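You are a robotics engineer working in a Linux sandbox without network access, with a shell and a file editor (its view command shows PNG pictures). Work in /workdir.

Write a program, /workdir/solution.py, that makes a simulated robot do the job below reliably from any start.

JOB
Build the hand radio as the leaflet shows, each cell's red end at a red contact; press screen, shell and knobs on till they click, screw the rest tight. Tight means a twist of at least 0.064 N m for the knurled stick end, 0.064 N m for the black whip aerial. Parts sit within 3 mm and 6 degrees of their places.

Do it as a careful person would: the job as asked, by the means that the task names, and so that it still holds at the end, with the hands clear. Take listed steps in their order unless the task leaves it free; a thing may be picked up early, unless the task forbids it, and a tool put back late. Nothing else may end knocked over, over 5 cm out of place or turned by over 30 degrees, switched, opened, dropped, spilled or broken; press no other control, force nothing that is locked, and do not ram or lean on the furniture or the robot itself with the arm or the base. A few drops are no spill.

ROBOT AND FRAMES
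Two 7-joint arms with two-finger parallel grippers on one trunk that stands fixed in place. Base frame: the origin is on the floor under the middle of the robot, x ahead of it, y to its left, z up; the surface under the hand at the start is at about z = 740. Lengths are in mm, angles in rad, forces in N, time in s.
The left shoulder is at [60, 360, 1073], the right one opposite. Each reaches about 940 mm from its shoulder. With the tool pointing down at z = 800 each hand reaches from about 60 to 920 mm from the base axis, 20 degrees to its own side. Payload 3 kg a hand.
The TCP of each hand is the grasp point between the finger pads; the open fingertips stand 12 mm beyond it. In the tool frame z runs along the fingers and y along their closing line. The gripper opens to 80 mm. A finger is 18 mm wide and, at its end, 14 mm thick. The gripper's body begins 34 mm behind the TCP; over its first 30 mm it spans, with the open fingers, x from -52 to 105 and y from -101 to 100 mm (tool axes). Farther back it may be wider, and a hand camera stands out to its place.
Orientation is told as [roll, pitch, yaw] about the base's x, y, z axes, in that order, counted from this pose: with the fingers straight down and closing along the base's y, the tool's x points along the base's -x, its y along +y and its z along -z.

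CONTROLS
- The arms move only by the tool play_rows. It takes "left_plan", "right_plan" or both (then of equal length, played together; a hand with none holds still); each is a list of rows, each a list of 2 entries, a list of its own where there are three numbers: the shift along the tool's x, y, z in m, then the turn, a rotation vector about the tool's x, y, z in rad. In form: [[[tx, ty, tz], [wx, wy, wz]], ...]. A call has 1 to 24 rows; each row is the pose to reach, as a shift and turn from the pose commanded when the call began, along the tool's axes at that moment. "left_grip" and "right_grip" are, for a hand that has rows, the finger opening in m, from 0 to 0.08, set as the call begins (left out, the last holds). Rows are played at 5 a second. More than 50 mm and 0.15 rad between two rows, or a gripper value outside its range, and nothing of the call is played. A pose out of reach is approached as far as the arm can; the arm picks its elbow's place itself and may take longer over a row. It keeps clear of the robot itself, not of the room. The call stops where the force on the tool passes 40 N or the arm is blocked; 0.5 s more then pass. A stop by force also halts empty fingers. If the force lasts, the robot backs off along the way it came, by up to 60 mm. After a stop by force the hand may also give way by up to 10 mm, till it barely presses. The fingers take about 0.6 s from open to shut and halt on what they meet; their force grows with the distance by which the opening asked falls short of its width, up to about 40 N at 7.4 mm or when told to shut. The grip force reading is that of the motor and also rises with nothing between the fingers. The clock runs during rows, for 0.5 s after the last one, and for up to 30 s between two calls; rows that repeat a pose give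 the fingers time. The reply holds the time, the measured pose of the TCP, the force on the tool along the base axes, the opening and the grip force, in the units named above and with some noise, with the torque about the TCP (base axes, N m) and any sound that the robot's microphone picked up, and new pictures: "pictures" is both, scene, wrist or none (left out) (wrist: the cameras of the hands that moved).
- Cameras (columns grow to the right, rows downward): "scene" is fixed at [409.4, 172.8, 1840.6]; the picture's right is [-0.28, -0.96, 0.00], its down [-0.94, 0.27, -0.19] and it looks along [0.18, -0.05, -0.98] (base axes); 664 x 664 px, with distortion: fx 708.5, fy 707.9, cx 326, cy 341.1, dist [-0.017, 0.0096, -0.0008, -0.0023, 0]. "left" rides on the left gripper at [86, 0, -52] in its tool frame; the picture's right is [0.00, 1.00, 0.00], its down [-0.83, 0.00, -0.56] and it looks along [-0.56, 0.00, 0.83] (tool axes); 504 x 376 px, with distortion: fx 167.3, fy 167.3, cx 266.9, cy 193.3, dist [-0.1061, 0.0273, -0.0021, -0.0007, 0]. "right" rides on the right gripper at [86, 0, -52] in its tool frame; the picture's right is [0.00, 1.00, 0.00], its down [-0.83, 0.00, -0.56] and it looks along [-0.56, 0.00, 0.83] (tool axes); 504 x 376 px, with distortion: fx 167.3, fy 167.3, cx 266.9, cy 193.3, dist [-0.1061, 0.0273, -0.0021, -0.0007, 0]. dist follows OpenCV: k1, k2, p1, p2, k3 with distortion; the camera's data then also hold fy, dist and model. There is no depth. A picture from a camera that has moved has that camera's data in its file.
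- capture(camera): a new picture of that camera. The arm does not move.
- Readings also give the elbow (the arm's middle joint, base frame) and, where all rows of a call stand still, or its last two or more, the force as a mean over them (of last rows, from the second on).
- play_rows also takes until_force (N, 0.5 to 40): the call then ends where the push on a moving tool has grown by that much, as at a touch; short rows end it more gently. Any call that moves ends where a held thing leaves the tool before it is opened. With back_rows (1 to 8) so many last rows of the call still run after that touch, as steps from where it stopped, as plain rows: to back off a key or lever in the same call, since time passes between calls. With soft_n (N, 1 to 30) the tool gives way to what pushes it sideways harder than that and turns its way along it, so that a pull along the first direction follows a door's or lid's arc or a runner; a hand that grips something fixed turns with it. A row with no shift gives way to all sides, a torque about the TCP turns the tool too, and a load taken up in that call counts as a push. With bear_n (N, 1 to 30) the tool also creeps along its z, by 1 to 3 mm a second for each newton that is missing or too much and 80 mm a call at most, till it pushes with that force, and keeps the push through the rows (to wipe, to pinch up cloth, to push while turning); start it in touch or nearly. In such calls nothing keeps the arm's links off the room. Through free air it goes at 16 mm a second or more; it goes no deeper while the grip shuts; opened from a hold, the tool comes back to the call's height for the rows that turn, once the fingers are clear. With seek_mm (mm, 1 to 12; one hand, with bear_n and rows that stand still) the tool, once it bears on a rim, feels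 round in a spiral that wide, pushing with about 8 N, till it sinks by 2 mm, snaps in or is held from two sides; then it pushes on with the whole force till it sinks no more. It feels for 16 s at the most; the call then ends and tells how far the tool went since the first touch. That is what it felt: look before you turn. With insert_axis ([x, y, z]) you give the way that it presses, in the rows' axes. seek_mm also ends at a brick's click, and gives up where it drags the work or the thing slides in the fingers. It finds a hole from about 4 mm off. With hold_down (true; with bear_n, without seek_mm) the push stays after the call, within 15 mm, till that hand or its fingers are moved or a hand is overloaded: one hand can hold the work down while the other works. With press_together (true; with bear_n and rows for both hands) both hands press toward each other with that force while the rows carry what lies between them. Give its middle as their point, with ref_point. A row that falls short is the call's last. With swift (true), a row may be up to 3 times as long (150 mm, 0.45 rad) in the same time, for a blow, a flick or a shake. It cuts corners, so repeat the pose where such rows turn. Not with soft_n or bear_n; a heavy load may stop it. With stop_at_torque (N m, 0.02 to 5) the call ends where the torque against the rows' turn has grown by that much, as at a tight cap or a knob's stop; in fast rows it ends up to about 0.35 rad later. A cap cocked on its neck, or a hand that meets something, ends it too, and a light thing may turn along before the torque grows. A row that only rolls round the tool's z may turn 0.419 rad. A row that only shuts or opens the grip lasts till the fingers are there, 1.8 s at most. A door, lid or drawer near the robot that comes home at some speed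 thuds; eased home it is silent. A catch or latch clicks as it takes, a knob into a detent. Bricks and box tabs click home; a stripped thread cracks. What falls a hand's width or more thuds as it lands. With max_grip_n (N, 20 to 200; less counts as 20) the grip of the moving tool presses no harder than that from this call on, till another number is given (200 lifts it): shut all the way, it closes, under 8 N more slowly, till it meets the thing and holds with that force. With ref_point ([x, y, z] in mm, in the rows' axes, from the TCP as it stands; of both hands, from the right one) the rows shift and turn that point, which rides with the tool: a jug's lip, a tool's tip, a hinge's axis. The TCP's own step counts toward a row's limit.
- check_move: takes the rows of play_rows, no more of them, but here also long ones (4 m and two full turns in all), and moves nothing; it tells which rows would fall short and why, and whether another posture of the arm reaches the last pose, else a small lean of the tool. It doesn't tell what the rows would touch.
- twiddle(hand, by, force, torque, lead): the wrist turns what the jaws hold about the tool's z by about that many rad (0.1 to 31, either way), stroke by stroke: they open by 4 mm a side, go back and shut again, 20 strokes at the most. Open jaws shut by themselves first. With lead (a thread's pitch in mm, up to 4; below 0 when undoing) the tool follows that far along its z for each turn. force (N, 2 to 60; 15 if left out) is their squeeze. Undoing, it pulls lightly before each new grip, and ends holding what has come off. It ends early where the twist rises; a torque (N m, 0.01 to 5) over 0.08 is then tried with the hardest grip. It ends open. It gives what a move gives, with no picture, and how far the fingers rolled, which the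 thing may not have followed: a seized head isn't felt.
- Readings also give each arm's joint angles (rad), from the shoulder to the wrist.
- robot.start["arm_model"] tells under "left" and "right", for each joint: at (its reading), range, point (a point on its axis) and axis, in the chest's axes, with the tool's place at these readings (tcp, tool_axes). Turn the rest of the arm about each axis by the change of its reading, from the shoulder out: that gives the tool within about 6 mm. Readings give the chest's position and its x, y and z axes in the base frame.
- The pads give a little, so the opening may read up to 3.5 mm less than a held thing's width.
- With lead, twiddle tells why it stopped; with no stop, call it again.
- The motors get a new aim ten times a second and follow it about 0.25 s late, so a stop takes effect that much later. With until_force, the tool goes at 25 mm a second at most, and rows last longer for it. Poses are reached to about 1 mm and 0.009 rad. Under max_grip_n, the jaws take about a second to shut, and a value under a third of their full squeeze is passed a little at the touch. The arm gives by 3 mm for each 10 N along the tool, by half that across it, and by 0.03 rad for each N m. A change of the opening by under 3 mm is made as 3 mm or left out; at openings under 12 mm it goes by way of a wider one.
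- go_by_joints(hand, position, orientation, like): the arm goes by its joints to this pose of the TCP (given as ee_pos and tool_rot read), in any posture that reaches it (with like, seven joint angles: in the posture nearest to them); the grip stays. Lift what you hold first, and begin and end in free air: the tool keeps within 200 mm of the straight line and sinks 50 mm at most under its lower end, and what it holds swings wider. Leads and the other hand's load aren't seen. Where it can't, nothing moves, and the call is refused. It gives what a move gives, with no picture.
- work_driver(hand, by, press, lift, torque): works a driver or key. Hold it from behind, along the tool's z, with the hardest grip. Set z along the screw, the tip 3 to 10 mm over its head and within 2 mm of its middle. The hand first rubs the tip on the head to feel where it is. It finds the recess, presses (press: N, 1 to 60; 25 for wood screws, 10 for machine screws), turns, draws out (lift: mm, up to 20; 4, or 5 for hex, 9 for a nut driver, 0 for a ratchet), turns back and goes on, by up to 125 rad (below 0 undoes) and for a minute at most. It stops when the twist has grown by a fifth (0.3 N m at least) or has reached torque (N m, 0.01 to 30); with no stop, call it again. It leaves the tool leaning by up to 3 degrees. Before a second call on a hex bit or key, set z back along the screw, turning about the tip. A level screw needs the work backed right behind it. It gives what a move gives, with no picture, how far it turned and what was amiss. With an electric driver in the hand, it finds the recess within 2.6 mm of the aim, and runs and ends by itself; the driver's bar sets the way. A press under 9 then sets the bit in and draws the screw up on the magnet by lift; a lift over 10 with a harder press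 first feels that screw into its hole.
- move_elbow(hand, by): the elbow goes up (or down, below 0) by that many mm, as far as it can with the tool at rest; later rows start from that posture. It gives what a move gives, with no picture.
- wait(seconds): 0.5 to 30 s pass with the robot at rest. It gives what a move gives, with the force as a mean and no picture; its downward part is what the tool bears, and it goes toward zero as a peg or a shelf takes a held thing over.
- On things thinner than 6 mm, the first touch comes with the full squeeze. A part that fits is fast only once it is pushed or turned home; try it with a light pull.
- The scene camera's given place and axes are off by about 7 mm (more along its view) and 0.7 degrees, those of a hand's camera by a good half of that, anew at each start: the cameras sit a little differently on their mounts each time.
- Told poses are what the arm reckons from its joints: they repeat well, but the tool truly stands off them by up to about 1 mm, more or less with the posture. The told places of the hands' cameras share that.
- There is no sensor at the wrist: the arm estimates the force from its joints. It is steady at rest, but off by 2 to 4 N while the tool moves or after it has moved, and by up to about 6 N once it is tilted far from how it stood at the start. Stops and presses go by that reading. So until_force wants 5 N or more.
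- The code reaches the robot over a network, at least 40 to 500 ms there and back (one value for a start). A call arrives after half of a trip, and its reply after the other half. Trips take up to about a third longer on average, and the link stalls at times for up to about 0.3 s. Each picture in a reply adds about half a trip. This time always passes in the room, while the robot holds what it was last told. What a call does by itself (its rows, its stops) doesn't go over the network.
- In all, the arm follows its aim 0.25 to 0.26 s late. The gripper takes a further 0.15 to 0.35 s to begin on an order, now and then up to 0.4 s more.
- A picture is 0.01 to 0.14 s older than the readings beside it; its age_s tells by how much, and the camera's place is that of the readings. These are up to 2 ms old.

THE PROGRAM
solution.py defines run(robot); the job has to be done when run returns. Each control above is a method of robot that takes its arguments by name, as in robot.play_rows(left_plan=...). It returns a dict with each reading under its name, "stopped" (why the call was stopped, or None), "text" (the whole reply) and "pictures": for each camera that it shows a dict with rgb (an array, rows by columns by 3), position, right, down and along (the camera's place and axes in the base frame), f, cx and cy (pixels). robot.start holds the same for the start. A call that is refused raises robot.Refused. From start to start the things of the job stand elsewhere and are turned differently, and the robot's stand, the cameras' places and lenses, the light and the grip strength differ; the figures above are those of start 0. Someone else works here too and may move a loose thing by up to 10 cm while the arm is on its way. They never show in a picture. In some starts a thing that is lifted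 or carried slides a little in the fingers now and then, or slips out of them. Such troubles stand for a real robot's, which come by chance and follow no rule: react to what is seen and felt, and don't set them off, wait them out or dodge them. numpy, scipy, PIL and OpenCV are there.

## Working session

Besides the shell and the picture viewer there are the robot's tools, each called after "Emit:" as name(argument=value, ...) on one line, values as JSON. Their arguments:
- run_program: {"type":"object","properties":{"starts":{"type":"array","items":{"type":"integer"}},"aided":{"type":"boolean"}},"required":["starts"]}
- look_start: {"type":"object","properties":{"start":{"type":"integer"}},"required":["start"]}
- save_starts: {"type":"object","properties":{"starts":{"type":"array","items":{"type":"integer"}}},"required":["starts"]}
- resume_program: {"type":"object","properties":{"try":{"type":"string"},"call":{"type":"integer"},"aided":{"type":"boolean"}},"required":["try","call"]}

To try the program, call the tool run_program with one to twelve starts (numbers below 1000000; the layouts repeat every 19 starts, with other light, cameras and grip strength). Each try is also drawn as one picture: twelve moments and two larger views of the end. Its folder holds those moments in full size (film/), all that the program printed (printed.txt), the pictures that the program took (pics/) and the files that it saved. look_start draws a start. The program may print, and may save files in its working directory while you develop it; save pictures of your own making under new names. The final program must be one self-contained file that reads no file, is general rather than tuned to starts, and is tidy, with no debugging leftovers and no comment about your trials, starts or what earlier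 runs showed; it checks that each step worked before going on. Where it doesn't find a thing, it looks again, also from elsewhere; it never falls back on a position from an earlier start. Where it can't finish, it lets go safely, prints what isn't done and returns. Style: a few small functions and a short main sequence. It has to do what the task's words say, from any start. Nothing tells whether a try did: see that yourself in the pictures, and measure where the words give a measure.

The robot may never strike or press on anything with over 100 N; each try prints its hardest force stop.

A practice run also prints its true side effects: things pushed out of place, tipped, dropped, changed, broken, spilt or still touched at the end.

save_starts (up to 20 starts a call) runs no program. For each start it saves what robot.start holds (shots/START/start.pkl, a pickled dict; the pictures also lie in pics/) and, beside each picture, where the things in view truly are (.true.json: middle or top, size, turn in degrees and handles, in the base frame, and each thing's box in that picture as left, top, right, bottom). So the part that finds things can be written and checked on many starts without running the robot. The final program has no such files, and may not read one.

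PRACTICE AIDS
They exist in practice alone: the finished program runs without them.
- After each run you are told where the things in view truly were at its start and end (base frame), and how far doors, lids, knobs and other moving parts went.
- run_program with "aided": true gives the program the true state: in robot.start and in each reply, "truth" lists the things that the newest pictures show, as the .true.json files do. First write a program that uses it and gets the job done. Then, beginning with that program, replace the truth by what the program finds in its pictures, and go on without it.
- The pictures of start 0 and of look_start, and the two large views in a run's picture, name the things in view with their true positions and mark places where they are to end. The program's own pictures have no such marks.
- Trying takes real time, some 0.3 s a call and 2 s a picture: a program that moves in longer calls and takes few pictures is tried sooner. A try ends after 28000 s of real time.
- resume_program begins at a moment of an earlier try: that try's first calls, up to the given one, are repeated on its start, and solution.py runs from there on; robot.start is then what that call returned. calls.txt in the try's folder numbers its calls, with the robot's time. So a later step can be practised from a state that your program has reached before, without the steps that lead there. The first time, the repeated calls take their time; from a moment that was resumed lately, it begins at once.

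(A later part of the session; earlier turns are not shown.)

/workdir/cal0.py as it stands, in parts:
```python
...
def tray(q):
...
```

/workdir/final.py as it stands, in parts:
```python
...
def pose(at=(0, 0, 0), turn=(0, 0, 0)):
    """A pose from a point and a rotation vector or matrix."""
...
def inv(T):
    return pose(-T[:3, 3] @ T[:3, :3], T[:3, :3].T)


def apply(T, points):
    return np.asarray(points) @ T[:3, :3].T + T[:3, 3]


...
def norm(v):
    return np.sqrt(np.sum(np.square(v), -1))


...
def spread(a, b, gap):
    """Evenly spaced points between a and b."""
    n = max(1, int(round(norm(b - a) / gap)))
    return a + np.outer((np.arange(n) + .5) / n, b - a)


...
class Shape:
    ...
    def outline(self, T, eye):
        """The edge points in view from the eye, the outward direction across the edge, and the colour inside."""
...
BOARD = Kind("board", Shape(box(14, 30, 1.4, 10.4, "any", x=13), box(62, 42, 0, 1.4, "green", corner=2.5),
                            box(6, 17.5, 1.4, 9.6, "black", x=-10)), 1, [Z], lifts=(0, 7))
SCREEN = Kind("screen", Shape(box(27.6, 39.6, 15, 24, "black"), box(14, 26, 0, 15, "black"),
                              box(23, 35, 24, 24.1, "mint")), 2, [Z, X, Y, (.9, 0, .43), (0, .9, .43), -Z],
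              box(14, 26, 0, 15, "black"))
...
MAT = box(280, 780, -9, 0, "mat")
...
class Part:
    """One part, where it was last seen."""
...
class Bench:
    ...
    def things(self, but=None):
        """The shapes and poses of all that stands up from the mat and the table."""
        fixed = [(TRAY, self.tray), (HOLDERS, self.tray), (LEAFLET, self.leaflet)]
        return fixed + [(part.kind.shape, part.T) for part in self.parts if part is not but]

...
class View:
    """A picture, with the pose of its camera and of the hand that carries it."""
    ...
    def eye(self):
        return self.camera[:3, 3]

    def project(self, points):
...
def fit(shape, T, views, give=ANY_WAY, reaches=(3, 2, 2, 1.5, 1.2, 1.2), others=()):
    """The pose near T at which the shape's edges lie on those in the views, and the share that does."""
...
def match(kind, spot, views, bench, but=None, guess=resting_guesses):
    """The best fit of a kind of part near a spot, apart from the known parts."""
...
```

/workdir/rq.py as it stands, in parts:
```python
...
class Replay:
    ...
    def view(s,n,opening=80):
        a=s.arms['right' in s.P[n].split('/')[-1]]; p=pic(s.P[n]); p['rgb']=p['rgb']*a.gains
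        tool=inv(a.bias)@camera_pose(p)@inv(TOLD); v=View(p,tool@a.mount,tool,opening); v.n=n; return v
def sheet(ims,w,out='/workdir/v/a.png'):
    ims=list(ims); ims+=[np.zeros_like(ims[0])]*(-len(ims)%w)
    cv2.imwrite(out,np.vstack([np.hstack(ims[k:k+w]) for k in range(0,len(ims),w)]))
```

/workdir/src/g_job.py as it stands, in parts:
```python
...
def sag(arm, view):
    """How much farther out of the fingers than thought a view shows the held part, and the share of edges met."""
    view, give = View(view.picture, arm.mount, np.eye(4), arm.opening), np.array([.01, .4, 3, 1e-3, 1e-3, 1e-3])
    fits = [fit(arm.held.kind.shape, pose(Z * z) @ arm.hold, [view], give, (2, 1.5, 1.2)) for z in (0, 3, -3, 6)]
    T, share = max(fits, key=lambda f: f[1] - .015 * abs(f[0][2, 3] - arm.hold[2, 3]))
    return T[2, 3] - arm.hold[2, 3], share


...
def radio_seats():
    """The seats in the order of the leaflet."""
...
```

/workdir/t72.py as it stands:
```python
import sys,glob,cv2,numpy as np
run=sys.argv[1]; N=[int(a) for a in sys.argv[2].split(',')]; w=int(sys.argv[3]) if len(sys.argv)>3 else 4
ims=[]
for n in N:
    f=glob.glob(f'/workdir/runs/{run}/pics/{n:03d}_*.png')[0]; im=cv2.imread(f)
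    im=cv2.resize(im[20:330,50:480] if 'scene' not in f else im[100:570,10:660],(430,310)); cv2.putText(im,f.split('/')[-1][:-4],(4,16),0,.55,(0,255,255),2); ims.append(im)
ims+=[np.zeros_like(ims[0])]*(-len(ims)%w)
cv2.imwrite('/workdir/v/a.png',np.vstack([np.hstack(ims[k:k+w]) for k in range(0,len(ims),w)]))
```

View /workdir/v/a.png

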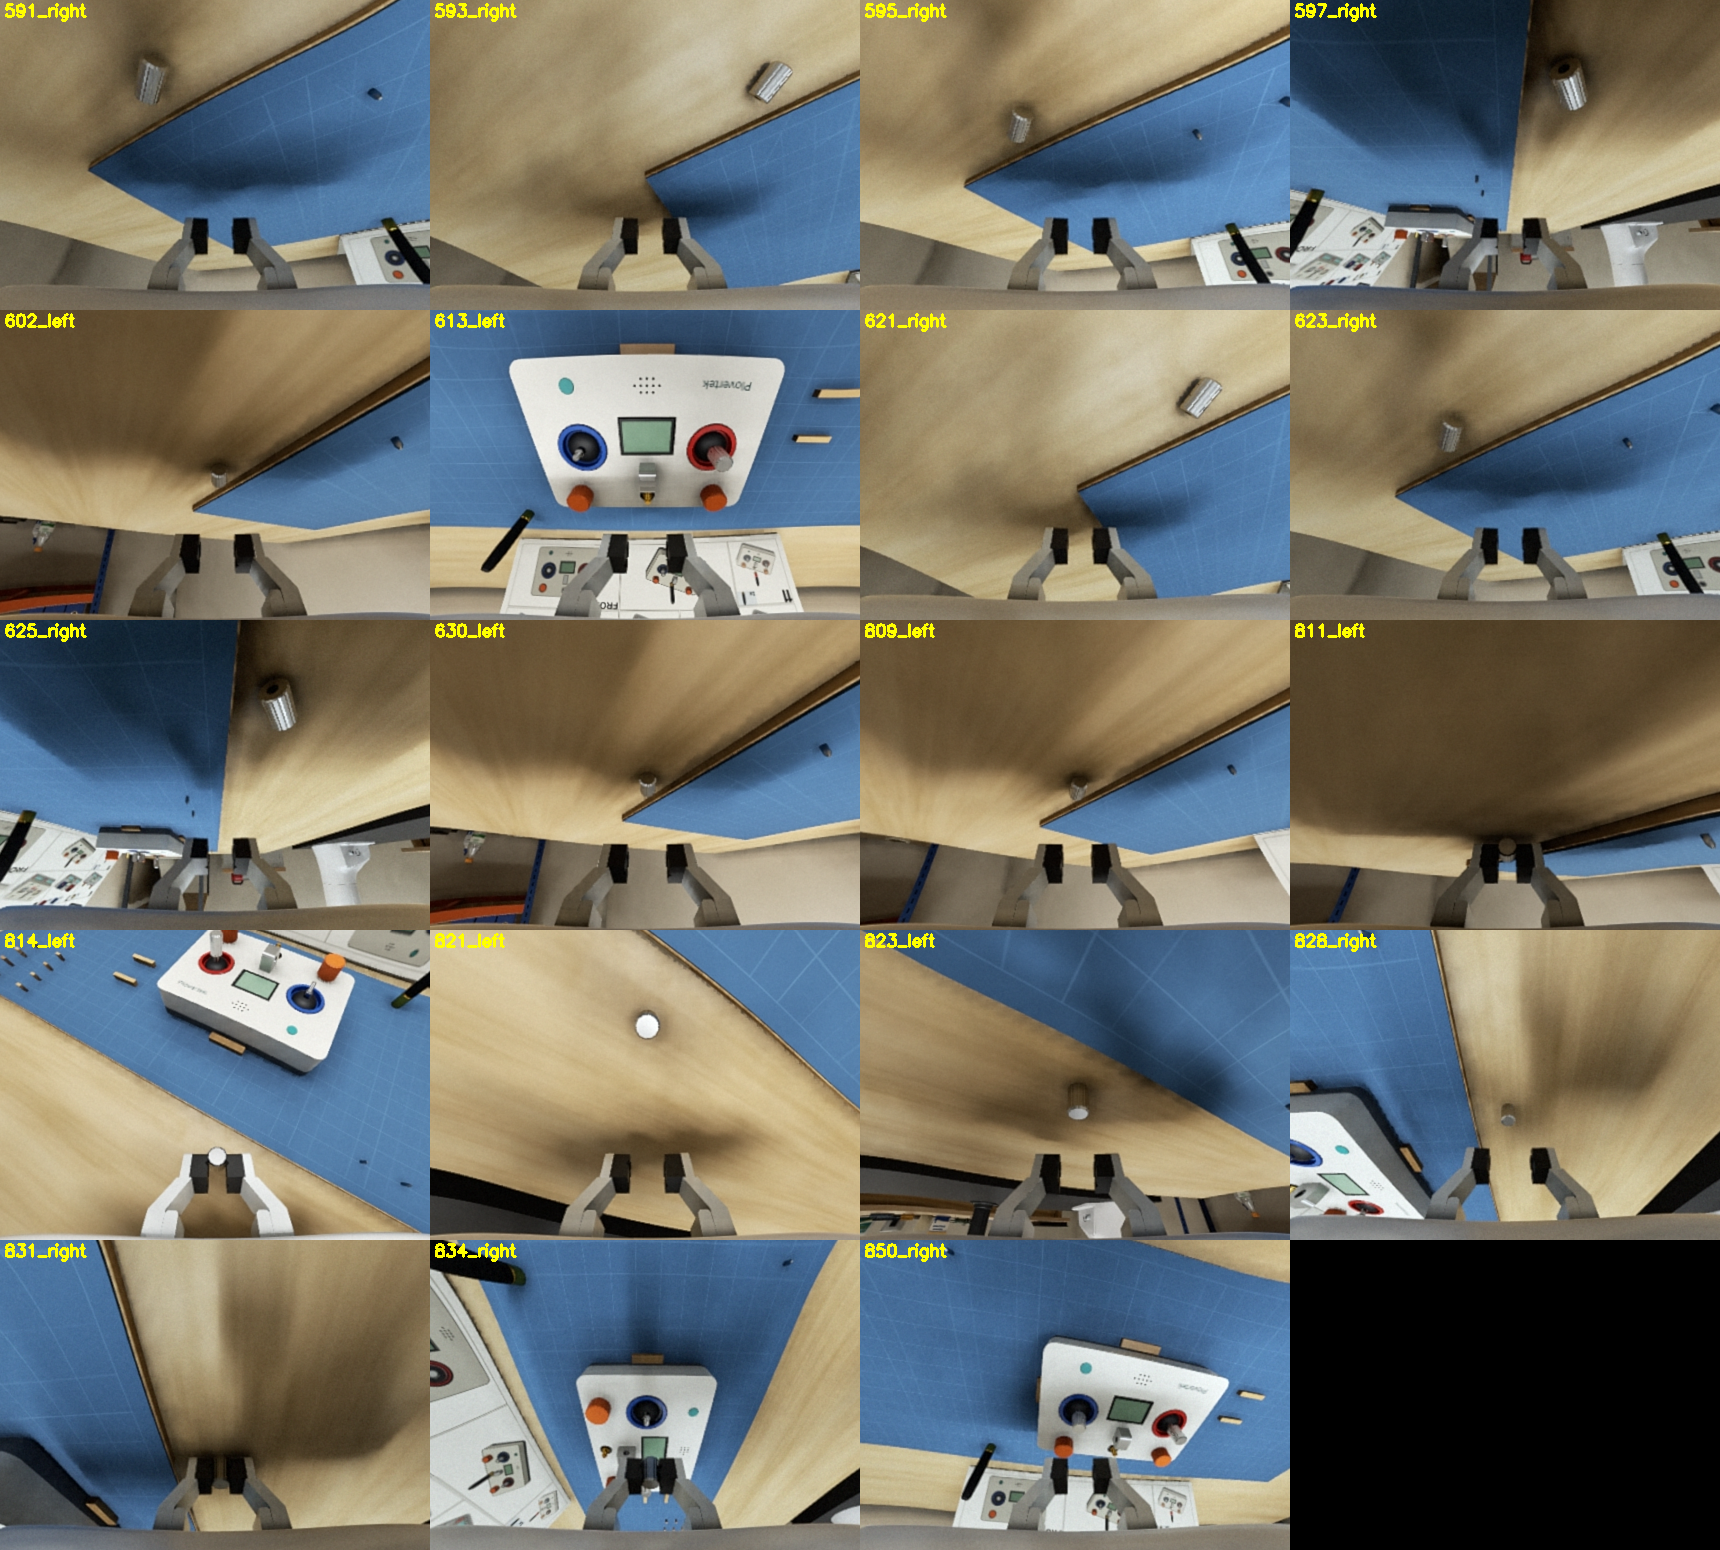

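```bash
cd /workdir && cat > t73.py <<'EOF'
from rq import *
import g_job
from g_job import *
Q=Replay('027_start235'); b=Q.bench
print(b.tray.round(3))
ims=[]
border=np.vstack([spread(a,c,4) for R_ in (MAT.low,MAT.high) for a,c in zip(R_,np.roll(R_,-1,0))])
for n in (591,593,597,602,630,809,811,821,823):
    v=Q.view(n,30); im=cv2.resize(v.picture['rgb'].clip(0,255).astype(np.uint8)[...,::-1],None,fx=2,fy=2)
    P=apply(b.tray,border); P=P[(P-v.eye)@v.camera[:3,2]>.45*norm(P-v.eye)]
    for p in v.project(P): cv2.circle(im,tuple(np.rint(p*2+.5).astype(int)),1,(0,255,255),-1)
    im=im[100:600,200:860]; cv2.putText(im,str(n),(4,16),0,.55,(0,255,255),2); ims.append(im)
    print(n,apply(inv(b.tray),v.tool[:3,3]).round(1),(b.tray[:3,:3].T@v.tool[:3,:3]).round(2).T.tolist())
sheet(ims,3)
EOF
python t73.py
```

```text
[[  1.    -0.     0.   649.47]
 [  0.     1.     0.    50.63]
 [ -0.    -0.     1.   747.44]
 [  0.     0.     0.     1.  ]]
591 [ -77.2 -308.4   43.6] [[-0.83, 0.47, -0.3], [0.49, 0.87, -0.0], [0.26, -0.15, -0.95]]
593 [-115.7 -397.    31.4] [[-0.87, 0.5, -0.0], [0.5, 0.87, 0.0], [0.0, -0.0, -1.0]]
597 [-138.1 -236.1   53.4] [[0.0, -0.85, -0.53], [-1.0, -0.0, -0.0], [-0.0, 0.53, -0.85]]
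602 [-162.5 -296.3   53.9] [[-0.47, 0.72, -0.51], [0.84, 0.54, -0.0], [0.27, -0.43, -0.86]]
630 [-161.6 -296.3   54.7] [[-0.47, 0.73, -0.5], [0.84, 0.54, 0.0], [0.27, -0.42, -0.86]]
809 [-162.7 -297.1   55.2] [[-0.61, 0.67, -0.42], [0.74, 0.68, 0.0], [0.29, -0.31, -0.91]]
811 [-163.  -297.8    9.9] [[-0.61, 0.67, -0.42], [0.74, 0.68, 0.0], [0.29, -0.31, -0.91]]
821 [-235.3  -88.4   36.7] [[0.87, 0.5, -0.0], [0.5, -0.87, 0.0], [0.0, -0.0, -1.0]]
823 [-194.5  -64.5   34.9] [[0.83, 0.48, -0.3], [0.5, -0.87, -0.0], [-0.26, -0.15, -0.95]]
```

View /workdir/v/a.png

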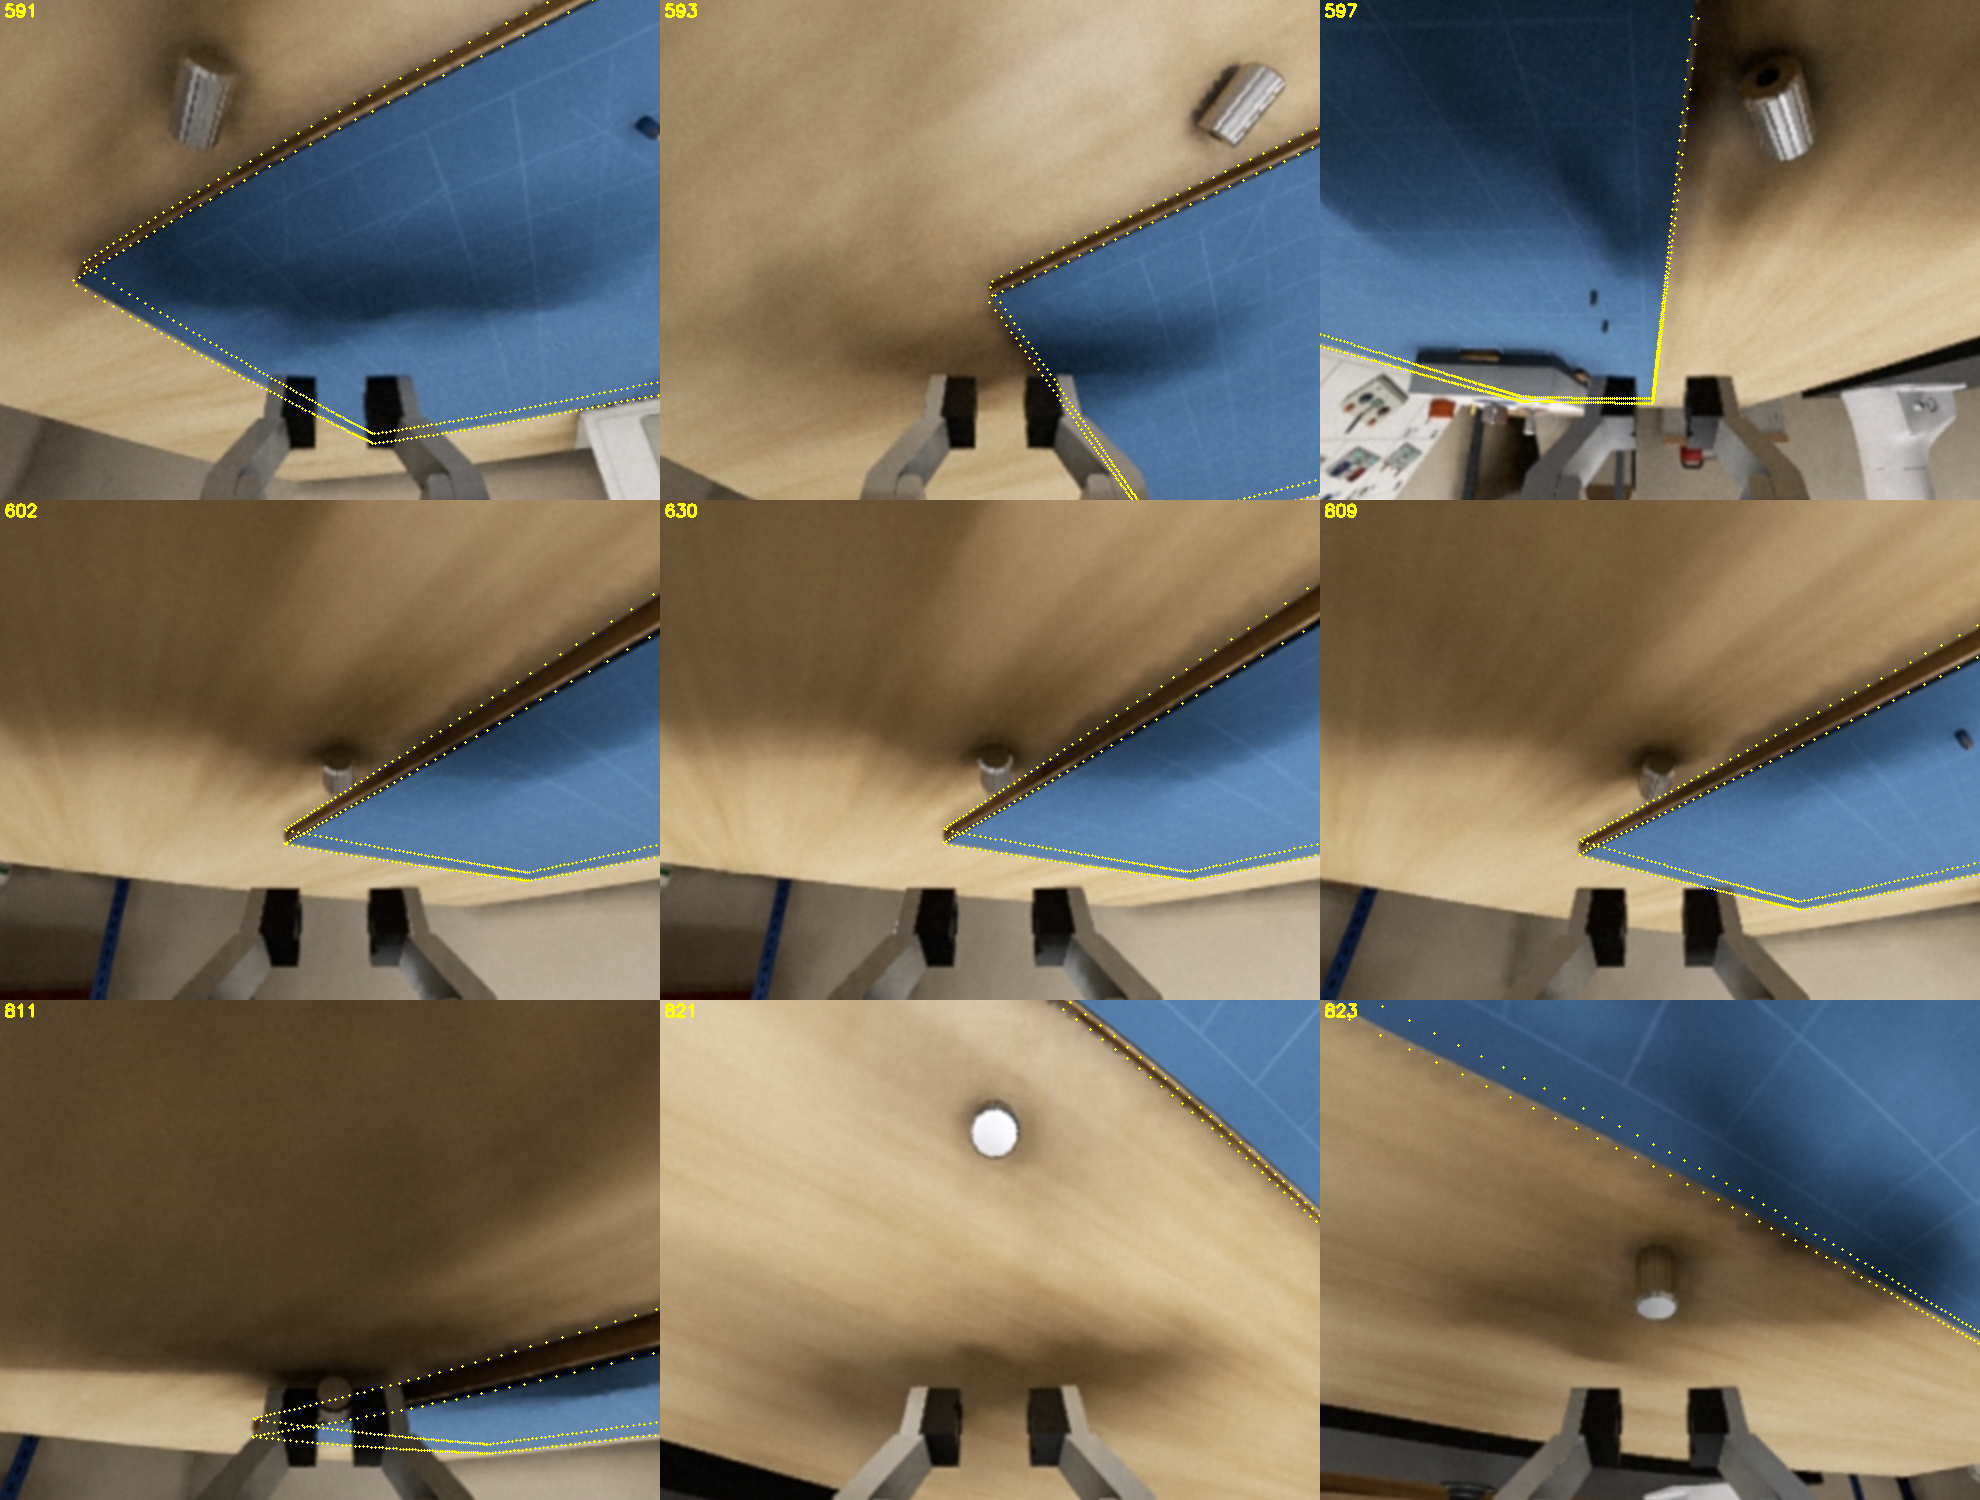

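```bash
cd /workdir && cat > solution.py <<'EOF'
def run(robot):
    print(robot.start["text"][:900])
    for k in range(6):
        r = robot.twiddle(hand="right", by=20, lead=.7, torque=.09)
        print(k, r["stopped"], r["right_ee_pos"], r["right_contact_force"], r["right_gripper_width"])
        print(r["text"][:500].replace("\n", " | "))
        if r["stopped"]:
            break
EOF
ls runs/027_start228/pics/*.png | sed 's/.*\///; s/.png//' | sort -n | awk -F_ '$1>270 && $1<480' | tr '\n' ' '
```

```text
279_left 282_left 289_right 292_right 295_right 302_right 304_right 306_right 309_right 312_right 324_scene 326_right 328_right 330_right 332_right 334_right 336_right 342_left 344_left 346_left 348_left 350_left 352_left 356_right 358_right 362_right 372_right 375_scene 377_left 379_left 381_left 384_left 387_left 395_left 398_scene 400_left 402_left 404_left 406_left 409_left 417_left 421_scene 423_right 425_right 427_right 429_right 432_right 452_scene 454_right 456_right 458_right 460_right 462_right 464_right 466_right 468_right 470_right 478_scene 
```

Emit:
resume_program(try="027_start235", call=781)

```text
start 235: the program ran to its end; ended at 1961 s after 1 calls; force stops 0; side effects: radio gimbal1 is still touched; picture: runs/028_start235/film.png
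truly, at the start (base frame, mm): round cell middle [481.0, 355.0, 749.0], turned -64.0 degrees; red stick gimbal middle [779.0, 438.0, 773.0], turned 83.0 degrees; trim pot middle [567.0, 412.0, 770.0], turned 16.0 degrees; round cell middle [589.0, 355.0, 758.0], turned -90.0 degrees; blue stick gimbal middle [665.0, 290.0, 773.0], turned -90.0 degrees; trim pot middle [479.0, 131.0, 751.0], turned -147.0 degrees; small speaker middle [639.0, 168.0, 758.0], turned -42.0 degrees; main circuit board middle [631.0, 215.0, 761.0], turned -90.0 degrees; sender module middle [641.0, 452.0, 760.0], turned -3.0 degrees; radio screen middle [838.0, 324.0, 752.0], turned 10.0 degrees; upper radio shell middle [655.0, -195.0, 769.0], turned -90.0 degrees; orange trim knob middle [491.0, -145.0, 747.0], turned 138.0 degrees; orange trim knob middle [545.0, -77.0, 756.0], turned -136.0 degrees; knurled stick end middle [489.0, -208.0, 746.0], turned -81.0 degrees; knurled stick end middle [491.0, -251.0, 746.0], turned -147.0 degrees; black whip aerial middle [755.0, -110.0, 790.0], turned -90.0 degrees
truly, at the end (base frame, mm): round cell middle [607.0, 1.0, 766.0], turned -90.0 degrees; red stick gimbal middle [651.0, 100.0, 778.0], turned 91.0 degrees; trim pot middle [693.0, -9.0, 775.0], turned 90.0 degrees; round cell middle [606.0, 98.0, 766.0], turned -90.0 degrees; blue stick gimbal middle [652.0, 0.0, 778.0], turned -90.0 degrees; trim pot middle [693.0, 108.0, 775.0], turned 90.0 degrees; small speaker middle [608.0, 50.0, 763.0], turned -33.0 degrees; main circuit board middle [652.0, 49.0, 763.0], turned -90.0 degrees; sender module middle [696.0, 50.0, 774.0], turned -90.0 degrees; radio screen middle [642.0, 49.0, 772.0], turned 90.0 degrees; upper radio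 shell middle [651.0, 50.0, 781.0], turned -90.0 degrees; orange trim knob middle [693.0, -9.0, 793.0], turned 128.0 degrees; orange trim knob middle [693.0, 108.0, 793.0], turned -143.0 degrees; knurled stick end middle [651.0, 100.0, 802.0], turned -123.0 degrees; knurled stick end middle [656.0, -20.0, 791.0], turned 11.0 degrees; black whip aerial middle [755.0, -110.0, 790.0], turned -90.0 degrees
clock: 1940.8
left_ee_pos: [370.1, 460.1, 1149.2]
left_tool_rot: [-0.004, 0.0, 0.0]
left_contact_force: [1.5, 0.6, 1.2]
left_torque: [0.02, 0.26, -0.03]
left_gripper_width: 20.6
left_finger_force: 0.0
left_joint angles: [-0.321, -0.749, 0.005, 2.543, 0.007, 1.349, -0.319]
left_elbow: [-86.0, 311.0, 1361.0]
right_ee_pos: [652.6, -2.2, 814.6]
right_tool_rot: [-0.006, 0.001, 1.574]
right_contact_force: [1.5, -1.4, 6.2]
right_torque: [0.02, 0.0, -0.01]
right_gripper_width: 10.7
right_finger_force: 39.4
right_joint angles: [0.272, 0.803, 0.319, 1.602, -0.332, 0.787, -0.84]
right_elbow: [324.1, -259.1, 1236.0]
chest position: [-0.3, -0.1, 1073.1]
chest axes: [[1.0, 0.0, 0.0001], [0.0, 1.0, 0.0], [-0.0001, 0.0, 1.0]]
0 the grip shut on nothing [652.1, -0.5, 811.3] [1.4, 1.8, 1.0] 2.3
clock: 1961.1 | left_ee_pos: [370.2, 460.1, 1149.2] | left_tool_rot: [-0.004, 0.0, 0.0] | left_contact_force: [1.4, 0.4, 1.1] | left_mean force: [1.34, 0.37, 1.06] | left_torque: [0.06, 0.31, 0.08] | left_gripper_width: 20.6 | left_finger_force: 0.1 | left_joint angles: [-0.321, -0.749, 0.005, 2.543, 0.007, 1.349, -0.318] | left_elbow: [-86.0, 311.0, 1361.0] | right_ee_pos: [652.1, -0.5, 811.3] | right_tool_rot: [0.005, 0.007, 1.574] | right_contact_force: [1.4, 1.8, 1.0] | right_mean force: [1.4, 1.91, 0.9] | right_torque
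```

```bash
cd /workdir && cp final.py solution.py && python t72.py 027_start228 398,400,402,404,406,409,417,421,423,425,427,429,432,452,454,456,458,460,462,464 4; sed -n '330,440p' runs/027_start228/calls.txt | awk '{printf "%s:%s:%s ", $1,$2,substr($4,1,4)}'
```

```text
330:843.8:play 331:844.6:play 332:847.8:play 333:848.6:play 334:852.9:play 335:854.1:play 336:856.5:play 337:857.6:play 338:858.8:play 339:859.9:play 340:862.3:play 341:863.1:play 342:864.1:play 343:864.9:play 344:868.2:play 345:870.0:play 346:871.6:play 347:872.4:go_b 348:873.4:play 349:874.2:play 350:878.7:play 351:879.6:go_b 352:879.7:capt 353:883.9:play 354:884.7:play 355:887.8:play 356:888.6:play 357:894.0:play 358:895.2:play 359:897.7:play 360:899.1:play 361:900.2:play 362:902.6:play 363:903.4:play 364:904.3:play 365:905.1:play 366:908.4:play 367:910.2:play 368:911.9:play 369:912.7:go_b 370:913.7:play 371:914.5:play 372:920.2:play 373:921.4:play 374:923.2:go_b 375:923.4:capt 376:928.2:play 377:929.0:play 378:932.6:play 379:933.4:play 380:936.9:play 381:938.1:play 382:940.6:play 383:941.8:play 384:943.0:play 385:945.7:play 386:946.5:play 387:947.6:play 388:948.4:play 389:950.7:play 390:961.4:play 391:962.2:go_b 392:979.4:play 393:980.2:go_b 394:981.0:go_b 395:981.8:go_b 396:984.2:play 397:987.1:play 398:988.1:play 399:990.4:play 400:991.4:play 401:992.3:go_b 402:993.4:play 403:998.1:play 404:999.0:go_b 405:999.1:capt 406:1004.0:play 407:1004.8:play 408:1006.6:play 409:1007.4:play 410:1010.8:play 411:1011.6:play 412:1016.1:play 413:1016.9:play 414:1020.0:play 415:1020.8:play 416:1022.7:play 417:1023.5:play 418:1025.6:play 419:1026.4:play 420:1027.9:play 421:1028.7:play 422:1033.0:play 423:1033.8:play 424:1057.5:go_b 425:1058.4:go_b 426:1060.8:play 427:1066.4:play 428:1068.4:play 429:1070.5:go_b 430:1070.5:capt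 431:1076.2:play 432:1077.0:play 433:1081.6:play 434:1082.4:play 435:1086.7:play 436:1087.5:play 437:1123.2:play 438:1124.4:play 439:1125.2:play 440:1127.5:play 
```

View /workdir/v/a.png

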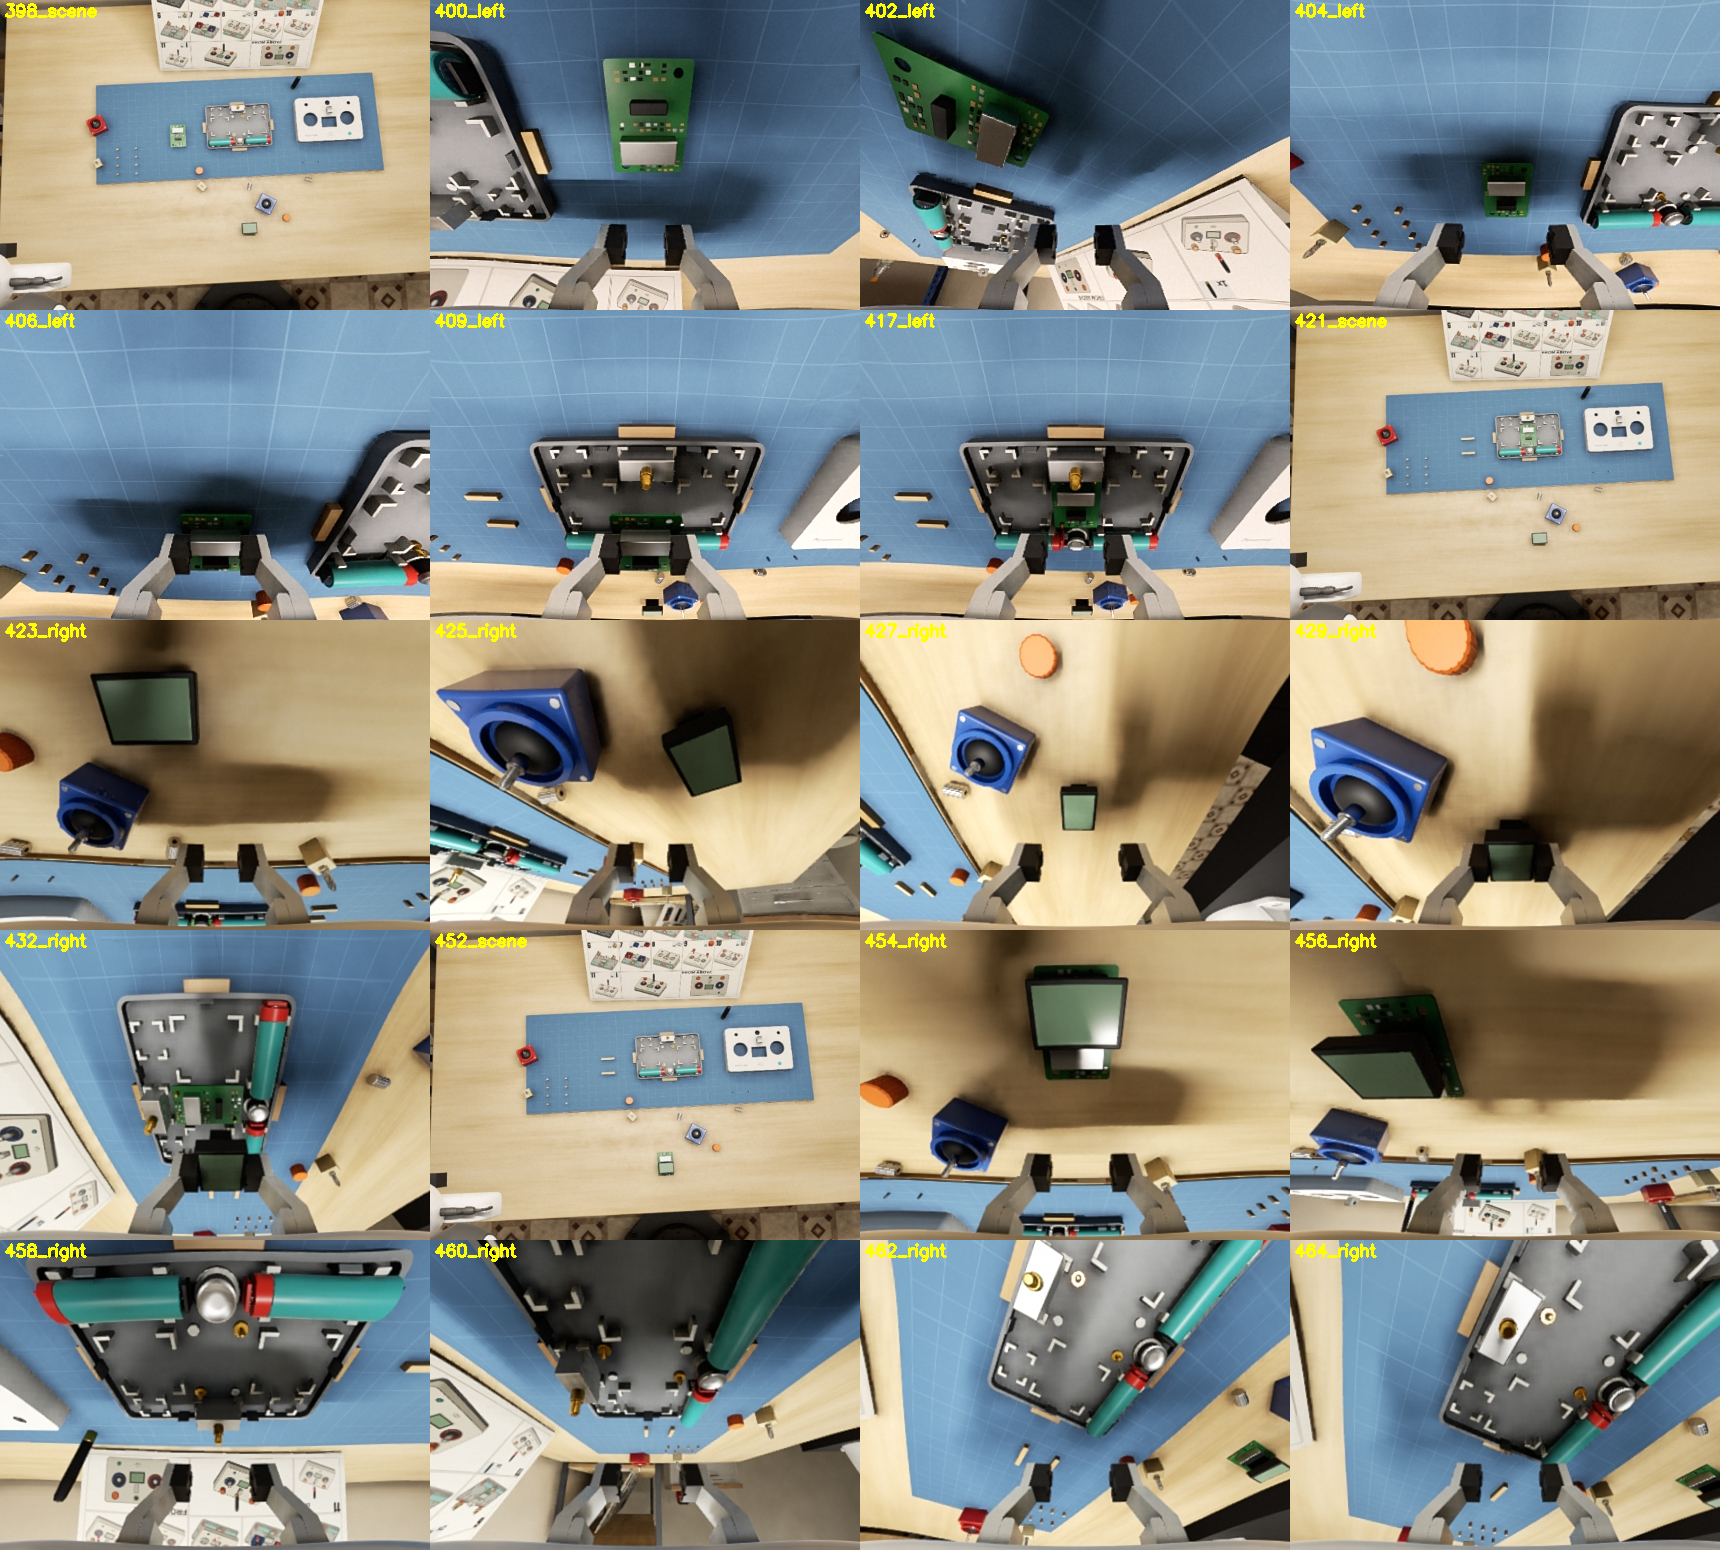

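```bash
cd /workdir && cat > t74.py <<'EOF'
from rq import *
import g_job
from g_job import *
Q=Replay('027_start228'); b=Q.bench; S=radio_seats()
ims=[]
V=[Q.view(n,30) for n in (423,425)]
spot=np.array([400,74,750.])
p=match(SCREEN,spot,V,b); print(p.score,p.T.round(2))
v0=Q.view(429,26.5); v1=Q.view(432,26.5)
hold=inv(v0.tool)@p.T; print(hold.round(2)); hold[1,3]=0
arm=Q.arms[1]; arm.held=p; arm.hold=hold; arm.opening=26.5
for v in (v0,v1):
    print(sag(arm,v))
    view=View(v.picture, arm.mount, np.eye(4), arm.opening); give=np.array([.01,.4,3,1e-3,1e-3,1e-3])
    for z in (-3,0,3,6):
        T,s=fit(SCREEN.shape,pose(Z*z)@hold,[view],give,(2,1.5,1.2)); print('  ',z,(T-hold)[:3,3].round(1),round(s,2))
    im=cv2.resize((255*(v.picture['rgb'].clip(0,255)/255)**.6).astype(np.uint8)[...,::-1][195:305,205:330],None,fx=5,fy=5,interpolation=cv2.INTER_CUBIC)
    P=SCREEN.shape.outline(hold,view.eye)[0]
    for q in view.project(P): cv2.circle(im,tuple(np.rint((q-[205,195])*5+2).astype(int)),1,(0,255,255),-1)
    ims.append(im)
sheet(ims,2)
for n in (406,409,417,432): print(n,apply(inv(b.tray),Q.view(n).tool[:3,3]).round(1))
b.parts=[Part(s.kind,b.tray@s.T,.5) for s in S[:4]]
for n in (417,432):
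    v=Q.view(n,30); T,s=fit(BOARD.shape,b.tray@S[4].T,[v],others=b.things()); print(n,(inv(b.tray)@T).round(2)[:3],s)
EOF
python t74.py
```

```text
0.045238184951671014 [[  0.    -0.01   1.   387.38]
 [ -0.    -1.    -0.01  57.87]
 [  1.    -0.    -0.   752.29]
 [  0.     0.     0.     1.  ]]
[[  0.     1.     0.01 -17.85]
 [ -0.     0.01  -1.    33.61]
 [ -1.     0.     0.    11.52]
 [  0.     0.     0.     1.  ]]
(np.float64(3.83738332373885), np.float64(0.16563812140358394))
   -3 [ 0.  -0.  -3.7] 0.05
   0 [-0.  -0.  -0.6] 0.04
   3 [ 0.  -0.   3.8] 0.17
   6 [ 0.  -0.   5.5] 0.15
(np.float64(3.5183573647618136), np.float64(0.17858956934107773))
   -3 [ 0.   0.  -2.4] 0.03
   0 [-0.  -0.  -0.5] 0.02
   3 [0.  0.  3.5] 0.18
   6 [ 0.  -0.   5.8] 0.1
406 [ -6.4 164.1  25.8]
409 [13.6 -0.8 72.6]
417 [14.  -1.3 72.4]
432 [-11.    1.7  80.2]
417 [[ 1.   -0.   -0.01  1.54]
 [ 0.    1.    0.01 -0.01]
 [ 0.01 -0.01  1.    8.84]] 0.8265129959640225
432 [[ 1.    0.    0.    1.21]
 [-0.    1.   -0.    0.12]
 [-0.    0.    1.    8.31]] 0.6870848605923516
```

```bash
cd /workdir && sed -i 's/spot=np.array(\[400,74,750.\])/spot=Q.view(429).tool[:3,3]/' t74.py && python t74.py
```

```text
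0.6854423519328605 [[  1.    -0.    -0.   422.86]
 [  0.     1.     0.    38.05]
 [  0.    -0.     1.   738.41]
 [  0.     0.     0.     1.  ]]
[[-0.   -1.    0.    1.97]
 [-1.    0.   -0.   -1.83]
 [ 0.   -0.   -1.   25.5 ]
 [ 0.    0.    0.    1.  ]]
(np.float64(-0.041910072647770136), np.float64(0.3991925544232252))
   -3 [ 0.  -0.1 -1.7] 0.17
   0 [-0.  -0.2 -0. ] 0.4
   3 [ 0.  -0.   3.2] 0.08
   6 [-0.   0.1  5.8] 0.12
(np.float64(-0.30769783517204985), np.float64(0.44416800651388116))
   -3 [ 0.  -0.1 -1.3] 0.15
   0 [-0.  -0.4 -0.3] 0.44
   3 [ 0. -0.  3.] 0.08
   6 [0.  0.3 5.4] 0.11
406 [ -6.4 164.1  25.8]
409 [13.6 -0.8 72.6]
417 [14.  -1.3 72.4]
432 [-11.    1.7  80.2]
417 [[ 1.   -0.   -0.01  1.54]
 [ 0.    1.    0.01 -0.01]
 [ 0.01 -0.01  1.    8.84]] 0.8265129959640225
432 [[ 1.    0.    0.    1.21]
 [-0.    1.   -0.    0.12]
 [-0.    0.    1.    8.31]] 0.6870848605923516
```

```bash
cd /workdir && cat t57.py; python t57.py screen s 2>&1 | cut -c1-330 | tail -50
```

```text
import glob,re,sys
for f in sorted(glob.glob('runs/016_*/trace.txt')+glob.glob('runs/020_*/trace.txt')):
    L=[l.strip() for l in open(f) if l.startswith('#')]; cur=None
    for l in L:
        w=l.split()
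        if w[1]=='plan': kind=w[2]; plan=l
        if w[1]=='aim': cur=[]; aim=l
        if cur is not None and w[1] in('down','seek','push','dab'): cur.append(w[1]+re.search(r'\[.*?\]',l).group(0)+(' ('+l.split(' w ')[1].split(' ',1)[1][:22]+')' if w[1]=='seek' else ''))
        if cur is not None and w[1] in('seated','TROUBLE'):
            if kind==sys.argv[1] and (len(sys.argv)<3 or any(c.startswith('seek') for c in cur)): print(f[5:17],plan.split()[-1],re.sub(r'\s+',' ',' '.join(cur)),'|',re.sub(r'\s+',' ',l[l.index(' '):]))
            cur=None
016_start156 1.59e-07 down[-0.01 0.13 6.82] seek[-1.61 0.53 0.52] (it sank and bears agai) push[-0.41 -0.37 0.02] |  seated screen [-0.65 0.67 0.53] 1.25 0.766
020_start166 6.66e-08 down[0.46 0.17 6.66] seek[-2.24 -0.73 0.66] (it sank and bears agai) push[-1.04 -1.13 0.06] |  seated screen [ 0.14 -0.52 0.2 ] 0.749 0.651
```

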